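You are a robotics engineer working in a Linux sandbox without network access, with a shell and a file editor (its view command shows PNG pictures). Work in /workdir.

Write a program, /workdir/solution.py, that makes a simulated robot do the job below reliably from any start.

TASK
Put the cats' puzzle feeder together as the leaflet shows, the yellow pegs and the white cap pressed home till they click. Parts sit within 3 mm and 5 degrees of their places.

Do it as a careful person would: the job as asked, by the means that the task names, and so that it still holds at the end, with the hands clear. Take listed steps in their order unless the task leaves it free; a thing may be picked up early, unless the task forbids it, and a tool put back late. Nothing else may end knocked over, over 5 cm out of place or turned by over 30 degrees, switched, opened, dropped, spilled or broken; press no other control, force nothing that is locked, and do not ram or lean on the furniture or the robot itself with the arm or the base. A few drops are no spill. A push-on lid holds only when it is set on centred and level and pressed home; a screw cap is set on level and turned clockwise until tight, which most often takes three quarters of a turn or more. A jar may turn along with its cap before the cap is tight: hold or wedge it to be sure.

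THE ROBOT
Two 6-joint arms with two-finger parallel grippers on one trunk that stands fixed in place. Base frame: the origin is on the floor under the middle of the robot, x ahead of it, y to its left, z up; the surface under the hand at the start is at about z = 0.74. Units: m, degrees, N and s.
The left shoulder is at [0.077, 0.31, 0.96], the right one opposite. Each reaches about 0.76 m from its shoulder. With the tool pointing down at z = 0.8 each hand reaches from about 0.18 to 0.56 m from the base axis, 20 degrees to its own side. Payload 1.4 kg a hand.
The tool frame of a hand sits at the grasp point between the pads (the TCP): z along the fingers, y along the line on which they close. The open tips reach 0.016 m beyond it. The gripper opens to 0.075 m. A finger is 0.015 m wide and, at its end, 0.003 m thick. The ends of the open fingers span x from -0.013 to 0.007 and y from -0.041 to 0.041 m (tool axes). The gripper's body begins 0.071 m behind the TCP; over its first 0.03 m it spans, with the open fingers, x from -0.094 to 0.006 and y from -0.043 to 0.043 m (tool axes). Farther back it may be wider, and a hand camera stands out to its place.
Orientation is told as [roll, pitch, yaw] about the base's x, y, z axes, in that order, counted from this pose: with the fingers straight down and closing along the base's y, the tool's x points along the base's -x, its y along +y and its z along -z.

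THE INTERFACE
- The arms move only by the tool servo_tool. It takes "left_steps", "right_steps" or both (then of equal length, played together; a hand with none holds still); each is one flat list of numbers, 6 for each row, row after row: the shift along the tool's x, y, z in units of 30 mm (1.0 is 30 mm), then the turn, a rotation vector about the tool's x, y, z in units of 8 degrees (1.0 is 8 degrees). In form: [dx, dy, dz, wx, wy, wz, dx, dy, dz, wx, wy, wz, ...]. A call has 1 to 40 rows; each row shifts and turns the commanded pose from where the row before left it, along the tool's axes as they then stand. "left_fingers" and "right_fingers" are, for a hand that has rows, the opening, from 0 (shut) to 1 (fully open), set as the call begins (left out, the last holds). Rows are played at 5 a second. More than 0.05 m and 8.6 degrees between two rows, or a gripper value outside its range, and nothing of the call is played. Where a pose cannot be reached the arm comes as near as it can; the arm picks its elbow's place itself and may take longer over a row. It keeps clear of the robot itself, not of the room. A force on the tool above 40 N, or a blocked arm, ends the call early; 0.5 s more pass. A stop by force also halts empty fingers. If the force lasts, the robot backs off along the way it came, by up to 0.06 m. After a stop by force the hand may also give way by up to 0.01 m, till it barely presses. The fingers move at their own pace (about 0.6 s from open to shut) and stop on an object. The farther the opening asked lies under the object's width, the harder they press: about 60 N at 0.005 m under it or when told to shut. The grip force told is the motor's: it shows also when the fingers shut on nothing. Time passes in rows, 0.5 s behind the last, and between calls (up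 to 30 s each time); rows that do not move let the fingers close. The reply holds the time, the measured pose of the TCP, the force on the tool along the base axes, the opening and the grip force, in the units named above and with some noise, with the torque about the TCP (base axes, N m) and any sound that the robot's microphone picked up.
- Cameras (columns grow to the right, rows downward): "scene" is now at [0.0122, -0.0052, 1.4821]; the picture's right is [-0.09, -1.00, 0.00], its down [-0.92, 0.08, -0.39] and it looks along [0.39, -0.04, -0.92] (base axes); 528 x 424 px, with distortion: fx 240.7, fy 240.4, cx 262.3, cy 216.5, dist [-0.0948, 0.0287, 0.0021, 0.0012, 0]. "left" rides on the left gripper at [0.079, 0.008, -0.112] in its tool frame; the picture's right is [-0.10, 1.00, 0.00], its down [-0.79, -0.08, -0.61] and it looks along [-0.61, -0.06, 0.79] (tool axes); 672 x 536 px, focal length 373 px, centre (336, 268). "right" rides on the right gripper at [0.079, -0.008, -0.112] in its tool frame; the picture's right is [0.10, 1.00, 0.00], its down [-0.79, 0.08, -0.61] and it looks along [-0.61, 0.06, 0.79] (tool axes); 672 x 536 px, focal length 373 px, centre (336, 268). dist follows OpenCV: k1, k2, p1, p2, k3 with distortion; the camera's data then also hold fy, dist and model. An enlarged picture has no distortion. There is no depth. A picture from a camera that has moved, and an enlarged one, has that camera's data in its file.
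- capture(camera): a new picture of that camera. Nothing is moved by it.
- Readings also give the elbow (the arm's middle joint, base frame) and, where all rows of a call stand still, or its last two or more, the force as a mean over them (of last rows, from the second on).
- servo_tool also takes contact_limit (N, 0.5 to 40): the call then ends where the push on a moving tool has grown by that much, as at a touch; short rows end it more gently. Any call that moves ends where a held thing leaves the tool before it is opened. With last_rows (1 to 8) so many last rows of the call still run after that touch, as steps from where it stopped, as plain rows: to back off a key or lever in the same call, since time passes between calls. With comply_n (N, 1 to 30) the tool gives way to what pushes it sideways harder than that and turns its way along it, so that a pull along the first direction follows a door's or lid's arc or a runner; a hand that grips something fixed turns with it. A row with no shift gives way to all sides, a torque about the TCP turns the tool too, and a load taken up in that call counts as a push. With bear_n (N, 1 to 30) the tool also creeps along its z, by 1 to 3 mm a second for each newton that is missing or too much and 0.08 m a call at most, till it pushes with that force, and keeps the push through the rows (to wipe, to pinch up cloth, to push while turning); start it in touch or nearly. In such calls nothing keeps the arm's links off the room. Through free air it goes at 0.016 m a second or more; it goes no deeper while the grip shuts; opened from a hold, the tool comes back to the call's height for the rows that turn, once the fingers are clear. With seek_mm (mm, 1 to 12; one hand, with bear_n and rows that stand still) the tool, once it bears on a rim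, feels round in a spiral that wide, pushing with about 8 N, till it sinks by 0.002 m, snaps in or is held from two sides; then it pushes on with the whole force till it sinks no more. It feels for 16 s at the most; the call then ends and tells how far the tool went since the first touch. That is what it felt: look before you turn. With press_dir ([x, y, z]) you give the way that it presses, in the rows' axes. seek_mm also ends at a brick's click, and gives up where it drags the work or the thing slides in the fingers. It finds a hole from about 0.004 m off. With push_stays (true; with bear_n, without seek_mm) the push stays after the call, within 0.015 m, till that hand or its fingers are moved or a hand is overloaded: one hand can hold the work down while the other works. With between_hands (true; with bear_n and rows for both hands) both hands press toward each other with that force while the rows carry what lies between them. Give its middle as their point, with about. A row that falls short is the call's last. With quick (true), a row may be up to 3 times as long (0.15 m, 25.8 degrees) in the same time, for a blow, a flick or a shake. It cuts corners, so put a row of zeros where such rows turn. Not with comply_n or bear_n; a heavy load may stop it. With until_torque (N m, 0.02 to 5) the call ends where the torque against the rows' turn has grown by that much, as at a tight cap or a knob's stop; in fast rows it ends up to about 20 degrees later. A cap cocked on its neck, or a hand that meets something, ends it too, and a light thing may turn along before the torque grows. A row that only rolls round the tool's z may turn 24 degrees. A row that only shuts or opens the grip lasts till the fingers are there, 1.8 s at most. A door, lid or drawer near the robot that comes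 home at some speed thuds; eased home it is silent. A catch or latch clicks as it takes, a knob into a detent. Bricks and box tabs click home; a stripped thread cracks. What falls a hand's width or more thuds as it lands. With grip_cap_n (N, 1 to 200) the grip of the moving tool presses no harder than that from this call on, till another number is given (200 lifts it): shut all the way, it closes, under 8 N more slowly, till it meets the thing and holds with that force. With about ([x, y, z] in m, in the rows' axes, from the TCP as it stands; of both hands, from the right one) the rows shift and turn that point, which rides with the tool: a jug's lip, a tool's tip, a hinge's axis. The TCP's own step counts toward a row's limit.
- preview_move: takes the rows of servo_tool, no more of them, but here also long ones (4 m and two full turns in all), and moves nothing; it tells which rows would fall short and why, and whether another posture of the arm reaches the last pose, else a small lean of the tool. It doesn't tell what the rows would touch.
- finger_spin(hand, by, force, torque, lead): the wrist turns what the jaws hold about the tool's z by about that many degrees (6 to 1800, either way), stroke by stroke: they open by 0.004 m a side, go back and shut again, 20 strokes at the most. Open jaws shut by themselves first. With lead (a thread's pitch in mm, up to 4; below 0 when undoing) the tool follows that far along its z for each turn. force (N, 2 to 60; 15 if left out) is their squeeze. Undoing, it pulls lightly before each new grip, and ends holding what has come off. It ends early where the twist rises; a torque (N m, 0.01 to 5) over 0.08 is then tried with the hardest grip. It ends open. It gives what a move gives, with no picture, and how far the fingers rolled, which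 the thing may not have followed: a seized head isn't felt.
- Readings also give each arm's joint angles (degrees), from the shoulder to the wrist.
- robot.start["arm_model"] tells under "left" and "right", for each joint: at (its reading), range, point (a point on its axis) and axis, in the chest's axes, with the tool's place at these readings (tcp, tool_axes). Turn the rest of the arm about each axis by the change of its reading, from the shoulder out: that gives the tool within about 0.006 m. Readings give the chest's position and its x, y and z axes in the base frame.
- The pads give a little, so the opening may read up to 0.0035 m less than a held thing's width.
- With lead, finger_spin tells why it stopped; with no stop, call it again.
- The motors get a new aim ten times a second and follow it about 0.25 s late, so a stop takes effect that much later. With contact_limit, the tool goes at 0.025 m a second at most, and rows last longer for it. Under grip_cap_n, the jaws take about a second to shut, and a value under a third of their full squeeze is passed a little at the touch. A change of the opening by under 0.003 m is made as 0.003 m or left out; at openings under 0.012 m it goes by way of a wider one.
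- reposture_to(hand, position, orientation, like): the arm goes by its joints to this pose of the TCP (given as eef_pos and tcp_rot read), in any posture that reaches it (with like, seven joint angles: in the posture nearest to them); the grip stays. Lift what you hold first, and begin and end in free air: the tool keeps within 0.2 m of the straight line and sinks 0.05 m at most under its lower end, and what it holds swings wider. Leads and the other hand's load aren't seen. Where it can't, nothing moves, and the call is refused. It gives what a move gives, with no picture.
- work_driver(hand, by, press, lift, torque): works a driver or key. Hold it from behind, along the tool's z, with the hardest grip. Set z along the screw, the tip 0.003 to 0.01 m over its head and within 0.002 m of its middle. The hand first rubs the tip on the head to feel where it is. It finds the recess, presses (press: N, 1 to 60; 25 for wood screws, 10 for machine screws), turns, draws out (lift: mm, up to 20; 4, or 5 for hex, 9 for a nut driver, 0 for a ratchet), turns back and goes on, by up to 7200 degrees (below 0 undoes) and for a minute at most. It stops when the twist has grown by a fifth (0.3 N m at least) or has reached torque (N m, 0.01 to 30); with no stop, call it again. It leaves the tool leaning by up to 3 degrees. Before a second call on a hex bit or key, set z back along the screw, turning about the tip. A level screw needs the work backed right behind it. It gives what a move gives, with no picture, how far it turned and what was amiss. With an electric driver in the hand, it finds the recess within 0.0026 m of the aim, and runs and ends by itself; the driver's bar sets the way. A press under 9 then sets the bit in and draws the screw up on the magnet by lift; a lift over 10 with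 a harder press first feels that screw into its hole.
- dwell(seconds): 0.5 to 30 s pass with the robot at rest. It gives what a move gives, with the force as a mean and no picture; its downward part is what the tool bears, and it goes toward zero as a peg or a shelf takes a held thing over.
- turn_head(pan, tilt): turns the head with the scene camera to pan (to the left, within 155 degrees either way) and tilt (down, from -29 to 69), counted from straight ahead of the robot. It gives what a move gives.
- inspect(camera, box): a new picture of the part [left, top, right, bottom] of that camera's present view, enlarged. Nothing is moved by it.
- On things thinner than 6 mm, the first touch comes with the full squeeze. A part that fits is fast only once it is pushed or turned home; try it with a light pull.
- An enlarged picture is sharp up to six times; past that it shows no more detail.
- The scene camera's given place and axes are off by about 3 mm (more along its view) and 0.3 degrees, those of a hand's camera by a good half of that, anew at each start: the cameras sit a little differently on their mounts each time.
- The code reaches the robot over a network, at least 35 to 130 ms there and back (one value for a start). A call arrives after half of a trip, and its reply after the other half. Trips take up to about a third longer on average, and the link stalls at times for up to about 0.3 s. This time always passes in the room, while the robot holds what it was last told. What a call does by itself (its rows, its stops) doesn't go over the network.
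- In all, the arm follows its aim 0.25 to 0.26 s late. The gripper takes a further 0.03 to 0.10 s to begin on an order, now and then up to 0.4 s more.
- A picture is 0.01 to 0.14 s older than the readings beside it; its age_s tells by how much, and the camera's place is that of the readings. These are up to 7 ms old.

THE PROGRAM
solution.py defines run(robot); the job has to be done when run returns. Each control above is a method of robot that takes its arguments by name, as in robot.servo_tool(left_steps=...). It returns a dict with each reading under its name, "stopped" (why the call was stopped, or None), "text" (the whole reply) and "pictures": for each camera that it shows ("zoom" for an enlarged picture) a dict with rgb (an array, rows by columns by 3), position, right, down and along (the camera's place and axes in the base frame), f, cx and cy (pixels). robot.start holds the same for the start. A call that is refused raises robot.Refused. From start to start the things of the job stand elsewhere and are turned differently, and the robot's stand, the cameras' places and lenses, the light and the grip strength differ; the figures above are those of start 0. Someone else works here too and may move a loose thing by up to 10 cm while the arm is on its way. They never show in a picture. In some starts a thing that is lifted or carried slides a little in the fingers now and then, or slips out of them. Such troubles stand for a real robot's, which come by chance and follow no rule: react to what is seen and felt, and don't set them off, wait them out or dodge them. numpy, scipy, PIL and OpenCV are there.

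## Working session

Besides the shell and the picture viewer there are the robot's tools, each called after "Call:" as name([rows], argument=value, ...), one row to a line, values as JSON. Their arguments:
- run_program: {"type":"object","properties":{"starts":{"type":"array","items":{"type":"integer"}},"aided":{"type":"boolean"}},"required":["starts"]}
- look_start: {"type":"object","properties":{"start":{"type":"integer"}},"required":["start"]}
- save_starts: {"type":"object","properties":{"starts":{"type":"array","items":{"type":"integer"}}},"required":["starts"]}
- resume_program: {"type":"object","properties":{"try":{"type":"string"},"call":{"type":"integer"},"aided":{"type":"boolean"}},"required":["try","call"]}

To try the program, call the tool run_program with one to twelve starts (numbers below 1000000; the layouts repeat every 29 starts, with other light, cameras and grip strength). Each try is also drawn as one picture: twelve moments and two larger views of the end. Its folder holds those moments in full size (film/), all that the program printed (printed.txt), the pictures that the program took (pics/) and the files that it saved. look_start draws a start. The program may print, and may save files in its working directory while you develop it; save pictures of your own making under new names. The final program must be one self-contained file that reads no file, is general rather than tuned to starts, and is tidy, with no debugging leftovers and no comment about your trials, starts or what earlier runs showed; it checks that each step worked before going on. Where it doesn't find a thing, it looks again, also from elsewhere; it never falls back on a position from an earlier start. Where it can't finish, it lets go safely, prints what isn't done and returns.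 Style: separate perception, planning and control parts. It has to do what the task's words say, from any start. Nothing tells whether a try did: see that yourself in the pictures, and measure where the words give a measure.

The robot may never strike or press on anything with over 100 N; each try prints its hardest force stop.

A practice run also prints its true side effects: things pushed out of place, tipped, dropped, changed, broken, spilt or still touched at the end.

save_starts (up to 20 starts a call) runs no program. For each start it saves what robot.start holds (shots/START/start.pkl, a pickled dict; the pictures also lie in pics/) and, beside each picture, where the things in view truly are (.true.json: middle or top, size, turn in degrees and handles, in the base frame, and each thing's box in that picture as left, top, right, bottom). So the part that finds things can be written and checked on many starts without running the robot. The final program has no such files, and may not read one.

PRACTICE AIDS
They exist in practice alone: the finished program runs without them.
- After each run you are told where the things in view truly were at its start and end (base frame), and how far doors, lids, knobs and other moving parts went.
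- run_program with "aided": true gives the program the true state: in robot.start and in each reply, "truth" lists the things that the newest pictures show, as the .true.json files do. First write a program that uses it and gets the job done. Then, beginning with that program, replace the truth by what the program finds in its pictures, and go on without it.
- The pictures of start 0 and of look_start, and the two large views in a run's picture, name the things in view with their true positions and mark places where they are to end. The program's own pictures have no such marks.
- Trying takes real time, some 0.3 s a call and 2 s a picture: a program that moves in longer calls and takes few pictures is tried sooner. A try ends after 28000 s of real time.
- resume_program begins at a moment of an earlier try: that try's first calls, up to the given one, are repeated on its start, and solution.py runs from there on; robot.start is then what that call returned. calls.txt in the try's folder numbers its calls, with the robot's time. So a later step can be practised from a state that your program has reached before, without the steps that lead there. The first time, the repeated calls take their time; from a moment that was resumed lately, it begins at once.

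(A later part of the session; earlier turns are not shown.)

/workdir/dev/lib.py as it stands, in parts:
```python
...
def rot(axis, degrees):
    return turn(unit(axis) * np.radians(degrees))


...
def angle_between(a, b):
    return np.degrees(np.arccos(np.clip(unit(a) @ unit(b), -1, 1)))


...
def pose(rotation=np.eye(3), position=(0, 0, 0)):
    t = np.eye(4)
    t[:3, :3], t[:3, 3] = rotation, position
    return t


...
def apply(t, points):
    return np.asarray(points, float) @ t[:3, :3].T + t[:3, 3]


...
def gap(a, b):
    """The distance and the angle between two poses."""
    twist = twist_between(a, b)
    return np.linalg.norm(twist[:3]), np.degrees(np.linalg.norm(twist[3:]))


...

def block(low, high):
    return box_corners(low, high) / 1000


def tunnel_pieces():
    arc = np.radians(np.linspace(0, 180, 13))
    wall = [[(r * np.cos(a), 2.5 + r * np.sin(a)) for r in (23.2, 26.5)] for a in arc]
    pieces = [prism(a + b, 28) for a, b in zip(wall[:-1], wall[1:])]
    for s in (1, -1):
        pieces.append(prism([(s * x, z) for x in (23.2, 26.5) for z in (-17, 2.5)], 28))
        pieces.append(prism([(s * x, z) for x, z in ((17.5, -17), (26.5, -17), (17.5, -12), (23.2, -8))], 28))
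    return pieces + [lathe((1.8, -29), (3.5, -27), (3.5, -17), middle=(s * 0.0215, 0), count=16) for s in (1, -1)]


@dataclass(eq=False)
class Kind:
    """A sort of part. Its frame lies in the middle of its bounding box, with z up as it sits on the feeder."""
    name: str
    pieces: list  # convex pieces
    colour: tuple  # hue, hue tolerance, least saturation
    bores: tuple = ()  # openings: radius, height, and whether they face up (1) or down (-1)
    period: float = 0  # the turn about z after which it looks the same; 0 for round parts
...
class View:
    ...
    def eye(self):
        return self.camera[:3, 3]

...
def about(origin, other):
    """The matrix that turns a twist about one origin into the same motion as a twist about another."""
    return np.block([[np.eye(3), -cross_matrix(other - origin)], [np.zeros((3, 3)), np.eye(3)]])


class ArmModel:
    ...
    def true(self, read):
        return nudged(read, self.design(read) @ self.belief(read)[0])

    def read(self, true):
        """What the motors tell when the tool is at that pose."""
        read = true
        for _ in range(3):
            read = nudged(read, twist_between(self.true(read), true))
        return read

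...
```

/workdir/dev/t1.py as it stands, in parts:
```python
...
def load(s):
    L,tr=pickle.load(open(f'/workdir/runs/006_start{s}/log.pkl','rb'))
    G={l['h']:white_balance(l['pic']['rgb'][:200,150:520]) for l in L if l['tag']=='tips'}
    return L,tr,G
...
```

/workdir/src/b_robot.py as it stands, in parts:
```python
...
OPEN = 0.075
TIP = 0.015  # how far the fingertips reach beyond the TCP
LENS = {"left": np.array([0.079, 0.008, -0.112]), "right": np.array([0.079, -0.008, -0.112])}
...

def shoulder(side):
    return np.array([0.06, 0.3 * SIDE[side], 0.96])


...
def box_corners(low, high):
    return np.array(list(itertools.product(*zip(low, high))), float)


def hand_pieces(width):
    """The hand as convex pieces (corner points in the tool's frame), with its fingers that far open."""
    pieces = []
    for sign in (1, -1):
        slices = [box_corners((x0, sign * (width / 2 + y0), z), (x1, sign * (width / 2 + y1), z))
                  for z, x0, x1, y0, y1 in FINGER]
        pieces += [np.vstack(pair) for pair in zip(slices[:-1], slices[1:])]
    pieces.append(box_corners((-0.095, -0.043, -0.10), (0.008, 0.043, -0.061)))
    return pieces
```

View /workdir/v/m.png

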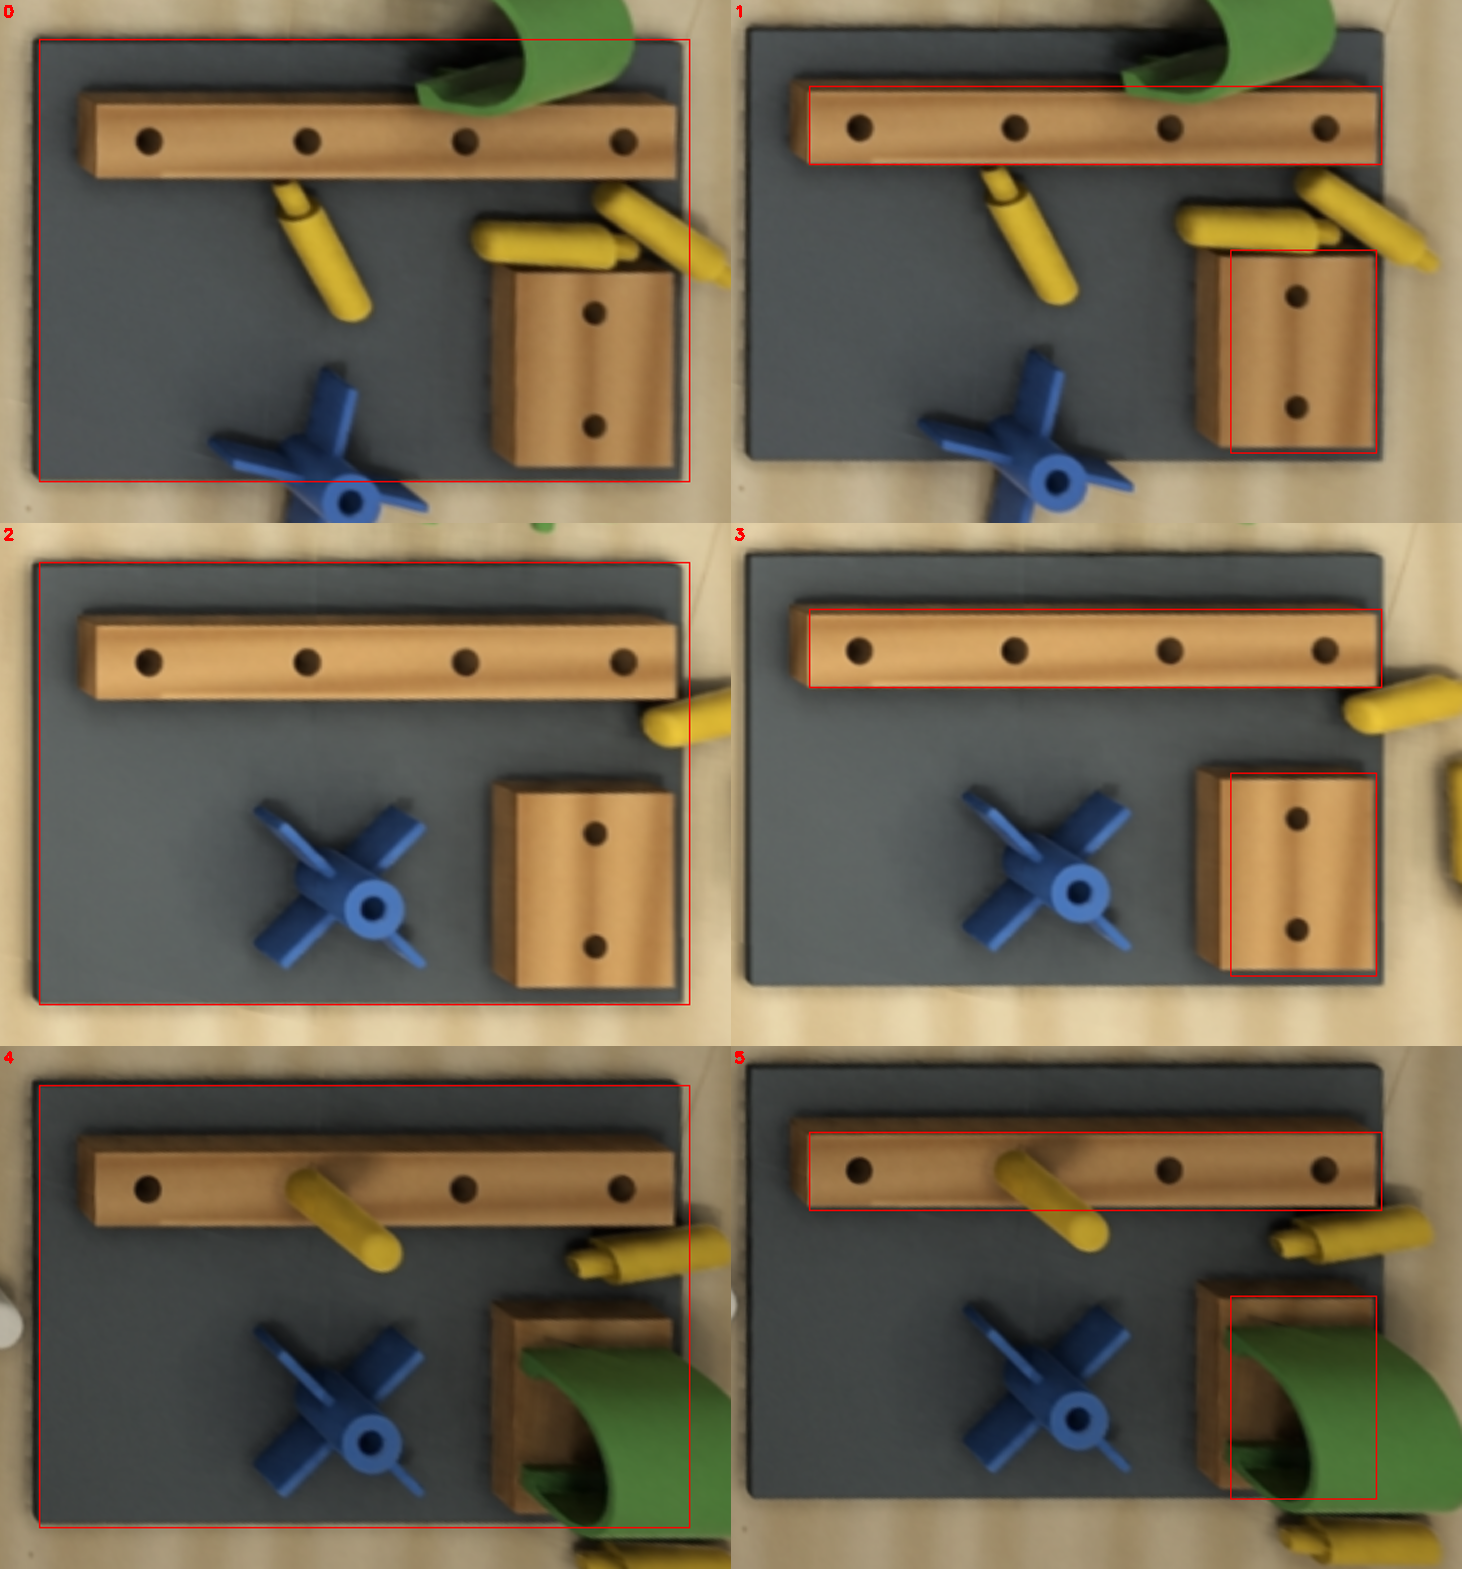

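```bash
cd /workdir; python3 - <<'E'
import re
p='src/b_robot.py'; s=open(p).read()
a=s.index('TIP = 0.015'); b=s.index('def shoulder')
s=s[:a]+'''TIP = 0.0155  # how far the fingertips reach beyond the TCP

# Slices through a finger: z, the span in x, and the inner and outer face's distance from the pad's plane.
FINGER = np.array([[15.5, -4, 4, 0, 2], [13.8, -5.4, 7, 0, 2.5], [-12.5, -25, 7, 0, 7.2], [-33, -49, 7, 2.5, 15.6],
                   [-45, -63, 7, 2, 20], [-52, -95, 7, 2, 24], [-70, -96, 7, 2, 24]]) / 1000


'''+s[b:]
a=s.index('def hand_pieces')
s=s[:a]+'''def block(low, high):
    """A box between two corners that are given in millimetres."""
    return box_corners(low, high) / 1000


def finger_pieces(sign, offset, slices=FINGER):
    """A finger as convex pieces (corner points in the tool's frame), with its pad that far from the middle."""
    cuts = [box_corners((x0, sign * (offset + y0), z), (x1, sign * (offset + y1), z)) for z, x0, x1, y0, y1 in slices]
    return [np.vstack(pair) for pair in zip(cuts[:-1], cuts[1:])]


PALM = block((-95, -43, -100), (8, 43, -61))
WRIST_AND_CAMERA = [block((-85, -40, -260), (0, 40, -100)), block((70, -24, -142), (102, 24, -104)),
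                    block((0, -15, -150), (70, 15, -115))]


def hand_pieces(width):
    return finger_pieces(1, width / 2) + finger_pieces(-1, width / 2) + [PALM]


'''
open(p,'w').write(s)
E
cat > src/c_things.py <<'E'
# ======================================================================================================================
# Models: the feeder and its parts
# ======================================================================================================================

def ring(radius, z, count=32, middle=(0, 0)):
    a = (np.arange(count) + 0.5) * 2 * np.pi / count
    return np.c_[middle[0] + radius * np.cos(a), middle[1] + radius * np.sin(a), np.full(count, z)]


def lathe(*profile, middle=(0, 0), count=32):
    """A convex round piece from (radius, height) pairs in millimetres."""
    return np.vstack([ring(r / 1000, z / 1000, count, middle) for r, z in profile])


def prism(corners, half_length):
    """A convex piece from (x, z) corners in millimetres, drawn out along y."""
    return np.array([(x, y, z) for x, z in corners for y in (-half_length, half_length)]) / 1000


def surface_points(pieces, spacing):
    """Points all over the faces of convex pieces, about that far apart, with the pieces' corners."""
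    points = []
    for piece in pieces:
        for a, b, c in piece[ConvexHull(piece).simplices]:
            count = int(max(np.linalg.norm(b - a), np.linalg.norm(c - a), np.linalg.norm(c - b)) / spacing * 1.5) + 1
            i, j = np.tril_indices(count + 1)
            points.append(a + np.outer(count - i, b - a) / count + np.outer(j, c - a) / count)
    points = np.vstack(list(pieces) + points)
    return points[np.unique(np.rint(points / spacing), axis=0, return_index=True)[1]]


def tunnel_pieces():
    arc = np.radians(np.linspace(0, 180, 13))
    wall = [[(r * np.cos(a), 2.5 + r * np.sin(a)) for r in (23.2, 26.5)] for a in arc]
    pieces = [prism(a + b, 28) for a, b in zip(wall[:-1], wall[1:])]
    for s in (1, -1):
        pieces.append(prism([(s * x, z) for x in (23.2, 26.5) for z in (-17, 2.5)], 28))
        pieces.append(prism([(s * x, z) for x, z in ((17.5, -17), (26.5, -17), (17.5, -12), (23.2, -8))], 28))
    return pieces + [lathe((1.8, -29), (3.5, -27), (3.5, -17), middle=(s * 0.0215, 0), count=16) for s in (1, -1)]


def spinner_pieces():
    paddle = np.vstack([block((-38, -1, -13.5), (38, 1, 2.6)), block((-37, -2, -13.5), (37, 2, 2.6)),
                        block((-37, -1, -14.5), (37, 1, 3.6))])
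    return [lathe((11.1, -14.5), (11.1, 14.5)), paddle, paddle @ rot(Z, 90)]


@dataclass(eq=False)
class Kind:
    """A sort of part. Its frame lies in the middle of its bounding box, with z up as it sits on the feeder."""
    name: str
    pieces: list  # convex pieces
    colour: tuple  # hue, hue tolerance, least saturation; None for white
    area: float  # the least area that it shows
    depth: float  # how far it goes in or on
    capture: float  # from how far off its chamfers lead it in
    clicks: bool = False
    rims: tuple = ()  # circles: radius, height, facing up (1) or down (-1), darker (1) or lighter (-1) within
    period: int = 0  # the turn about z after which it looks the same; 0 for round parts

    def __post_init__(self):
        self.skin = surface_points(self.pieces, 0.003)
        self.radius = np.linalg.norm(self.skin, axis=1).max()
        self.bottom = self.skin[:, 2].min()


CUP = Kind("cup", [lathe((21.5, -18), (23, -16.5), (23, 18))], (180, 22, 0.42), 16e-4, 0.010, 0.002,
           rims=((0.0197, 0.018, 1, 1),))
LID = Kind("lid", [lathe((18, -14.5), (19.5, -9.5)), lathe((24, -9.5), (24, -6.5), (23, -5.5)),
                   lathe((7.5, -6), (7.3, 12), (5, 14.5))], (23, 7, 0.62), 12e-4, 0.0075, 0.002)
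TUNNEL = Kind("tunnel", tunnel_pieces(), (102, 28, 0.35), 12e-4, 0.012, 0.002, period=180)
PEG = Kind("peg", [lathe((3.3, -29), (4.5, -27), (4.5, -17)), lathe((8, -17), (7.2, 26.8), (5.2, 29))],
           (50, 7, 0.66), 5e-4, 0.008, 0.0015, clicks=True)
SPINNER = Kind("spinner", spinner_pieces(), (219, 20, 0.45), 12e-4, 0.0405, 0.002,
               rims=((0.0046, 0.014, 1, 1), (0.0046, -0.014, -1, 1)), period=90)
CAP = Kind("cap", [lathe((9, -9), (9, 7), (8.4, 8.4), (7, 9))], None, 2e-4, 0.010, 0.0015, clicks=True,
           rims=((0.0043, -0.009, -1, 1), (0.0085, 0.0083, 1, -1)))
KINDS = (CUP, LID, TUNNEL, PEG, SPINNER, CAP)

# The board's frame lies under its middle, with x along the row of wells.
BOARD_HALF, BOARD_TOP = np.array([0.15, 0.10]), 0.022
WELLS = [(-0.09, 0.055), (0.0, 0.055), (0.09, 0.055)]
PEG_HOLES = [(-0.028, -0.022), (0.024, -0.022), (-0.028, -0.074), (0.024, -0.074)]
TUNNEL_HOLES = [(-0.1215, -0.048), (-0.0785, -0.048)]
AXLE = (0.098, -0.048)
WELL_RADIUS, PEG_HOLE_RADIUS, TUNNEL_HOLE_RADIUS = 0.0237, 0.00475, 0.00395
AXLE_PIECE = lathe((4, 22), (4, 65), (3, 66), middle=AXLE, count=16)
BOARD_PIECE = box_corners((*-BOARD_HALF, 0), (*BOARD_HALF, BOARD_TOP))

# The trays that the parts come on; the larger one bears a rack for the pegs and a stand for the tunnel.
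TABLE = 0.74
CUP_TRAY = [block((-125, -80, 0), (125, 80, 6))]
SPINNER_TRAY = [block((-125, -85, 0), (125, 85, 6)), block((-110, 37, 6), (110, 65, 20)),
                block((50, -72, 6), (110, 2, 20))]


@dataclass(eq=False)
class Part:
    """A part at a pose."""
    kind: Kind
    pose: np.ndarray
    score: float = 1.0

    @property
    def position(self):
        return self.pose[:3, 3]

    @property
    def tilt(self):
        return angle_between(self.pose[:3, 2], Z)

    def pieces(self):
        return [apply(self.pose, piece) for piece in self.kind.pieces]

    def skin(self):
        return apply(self.pose, self.kind.skin)

    def within(self, frame):
        """The same part, with its pose taken as relative to that frame."""
        return Part(self.kind, frame @ self.pose, self.score)


def seats(kind, middles, z, yaw=0):
    return [Part(kind, pose(rot(Z, yaw), (*middle, z))) for middle in middles]


# Where the parts end, in the board's frame and in the leaflet's order.
SEATS = (seats(CUP, WELLS, 0.030) + seats(LID, WELLS, 0.055) + seats(TUNNEL, [np.mean(TUNNEL_HOLES, 0)], 0.039)
         + seats(PEG, PEG_HOLES, 0.043) + seats(SPINNER, [AXLE], 0.040, 45) + seats(CAP, [AXLE], 0.065))


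def turn_apart(kind, a, b):
    """The angle between two orientations of a part, its symmetry allowed for."""
    if not kind.period:
        return angle_between(a[:3, 2], b[:3, 2])
    return min(gap(a, b @ pose(rot(Z, yaw)))[1] for yaw in range(0, 360, kind.period))


def resting_turns(kind):
    """The orientations in which a part may be lying about."""
    def spun(tilts, step, end=360):
        return [rot(Z, yaw) @ tilt for tilt in tilts for yaw in range(0, end, step)]
    upright, flipped = [np.eye(3)], [rot(X, 180)]
    if kind is PEG:
        return upright + flipped + spun([rot(X, 90)], 12)
    if kind is SPINNER:
        return spun(upright + flipped, 10, 90) + spun([rot(X, 90) @ rot(Z, 45), rot(X, 157) @ rot(Z, 45)], 20)
    if kind is TUNNEL:
        return spun([rot(X, 23), rot(X, 90), rot(Y, 90)], 15) + spun(upright + flipped, 15, 180)
    if kind is LID:
        return upright + spun([rot(X, 17), rot(X, 132)], 30)
    return upright + flipped + spun([rot(X, 90)], 15)


E
cd dev; python3 - <<'E'
import json,glob
T=json.load(open(glob.glob('/workdir/shots/3/pics/*scene*.true.json')[0]))
print([k for k in T]); print([t for t in T['things'] if 'peg' in t['name'] or 'board' in t['name']][:5])
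E
cat ../runs/008_start4/printed.txt | grep -E "bear|T puzzle" | cut -c1-200
```

```text
['time_s', 'things']
[{'name': 'puzzle board', 'centre': [0.434, 0.001, 0.773], 'size': [0.3, 0.2, 0.066], 'yaw': -66.0, 'tilt': 0, 'foot_top_z': [0.74, 0.806], 'box': [180, 177, 311, 282]}, {'name': 'puzzle peg', 'centre': [0.388, -0.25, 0.747], 'size': [0.016, 0.016, 0.058], 'yaw': -156.0, 'tilt': 91, 'foot_top_z': [0.737, 0.758], 'box': [328, 227, 345, 240]}, {'name': 'puzzle peg', 'centre': [0.5, -0.283, 0.777], 'size': [0.016, 0.016, 0.058], 'yaw': 0.0, 'tilt': 0, 'foot_top_z': [0.748, 0.806], 'box': [337, 185, 346, 199]}, {'name': 'puzzle peg', 'centre': [0.558, -0.392, 0.753], 'size': [0.016, 0.016, 0.058], 'yaw': 153.0, 'tilt': 91, 'foot_top_z': [0.743, 0.764], 'box': [360, 175, 379, 185]}, {'name': 'puzzle peg', 'centre': [0.579, -0.308, 0.753], 'size': [0.016, 0.016, 0.058], 'yaw': 80.0, 'tilt': 91, 'foot_top_z': [0.743, 0.764], 'box': [338, 168, 345, 184]}]
bear4 [-0.1, -1.0, 9.6] [433.7, 63.5, 814.2] F [1.7, -0.6, 2.6] w 0.0134 g 59.7 []
bear10 [0.1, -1.3, 7.5] [433.9, 63.2, 812.1] F [-0.2, 0.4, 6.3] w 0.0134 g 60.0 []
bear20 [0.3, -1.0, 3.4] [434.1, 63.6, 808.0] F [1.1, -0.5, 12.3] w 0.0134 g 59.8 []
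bear30 [-0.0, -0.9, -2.6] [433.7, 63.7, 802.0] F [1.4, -1.0, 19.2] w 0.0134 g 59.7 ['heard: snap']
   T puzzle peg [-27.6, -21.4, 43.0] 1
bear4 [-1.1, 0.3, 12.2] [465.5, 25.8, 823.1] F [1.8, -0.9, 3.4] w 0.0126 g 60.1 []
bear10 [-1.5, -0.1, 9.5] [465.0, 25.4, 820.4] F [1.2, -0.5, 6.6] w 0.0126 g 59.4 []
bear20 [-1.7, -0.3, 5.9] [465.0, 25.4, 816.8] F [1.9, -0.2, 13.2] w 0.0126 g 60.3 []
bear30 [-1.4, -0.5, 0.9] [465.3, 25.6, 811.8] F [0.5, 1.4, 18.3] w 0.0126 g 60.2 ['heard: snap']
   T puzzle peg [-27.2, -21.9, 43.0] 1
   T puzzle peg [23.4, -22.1, 43.0] 3
```

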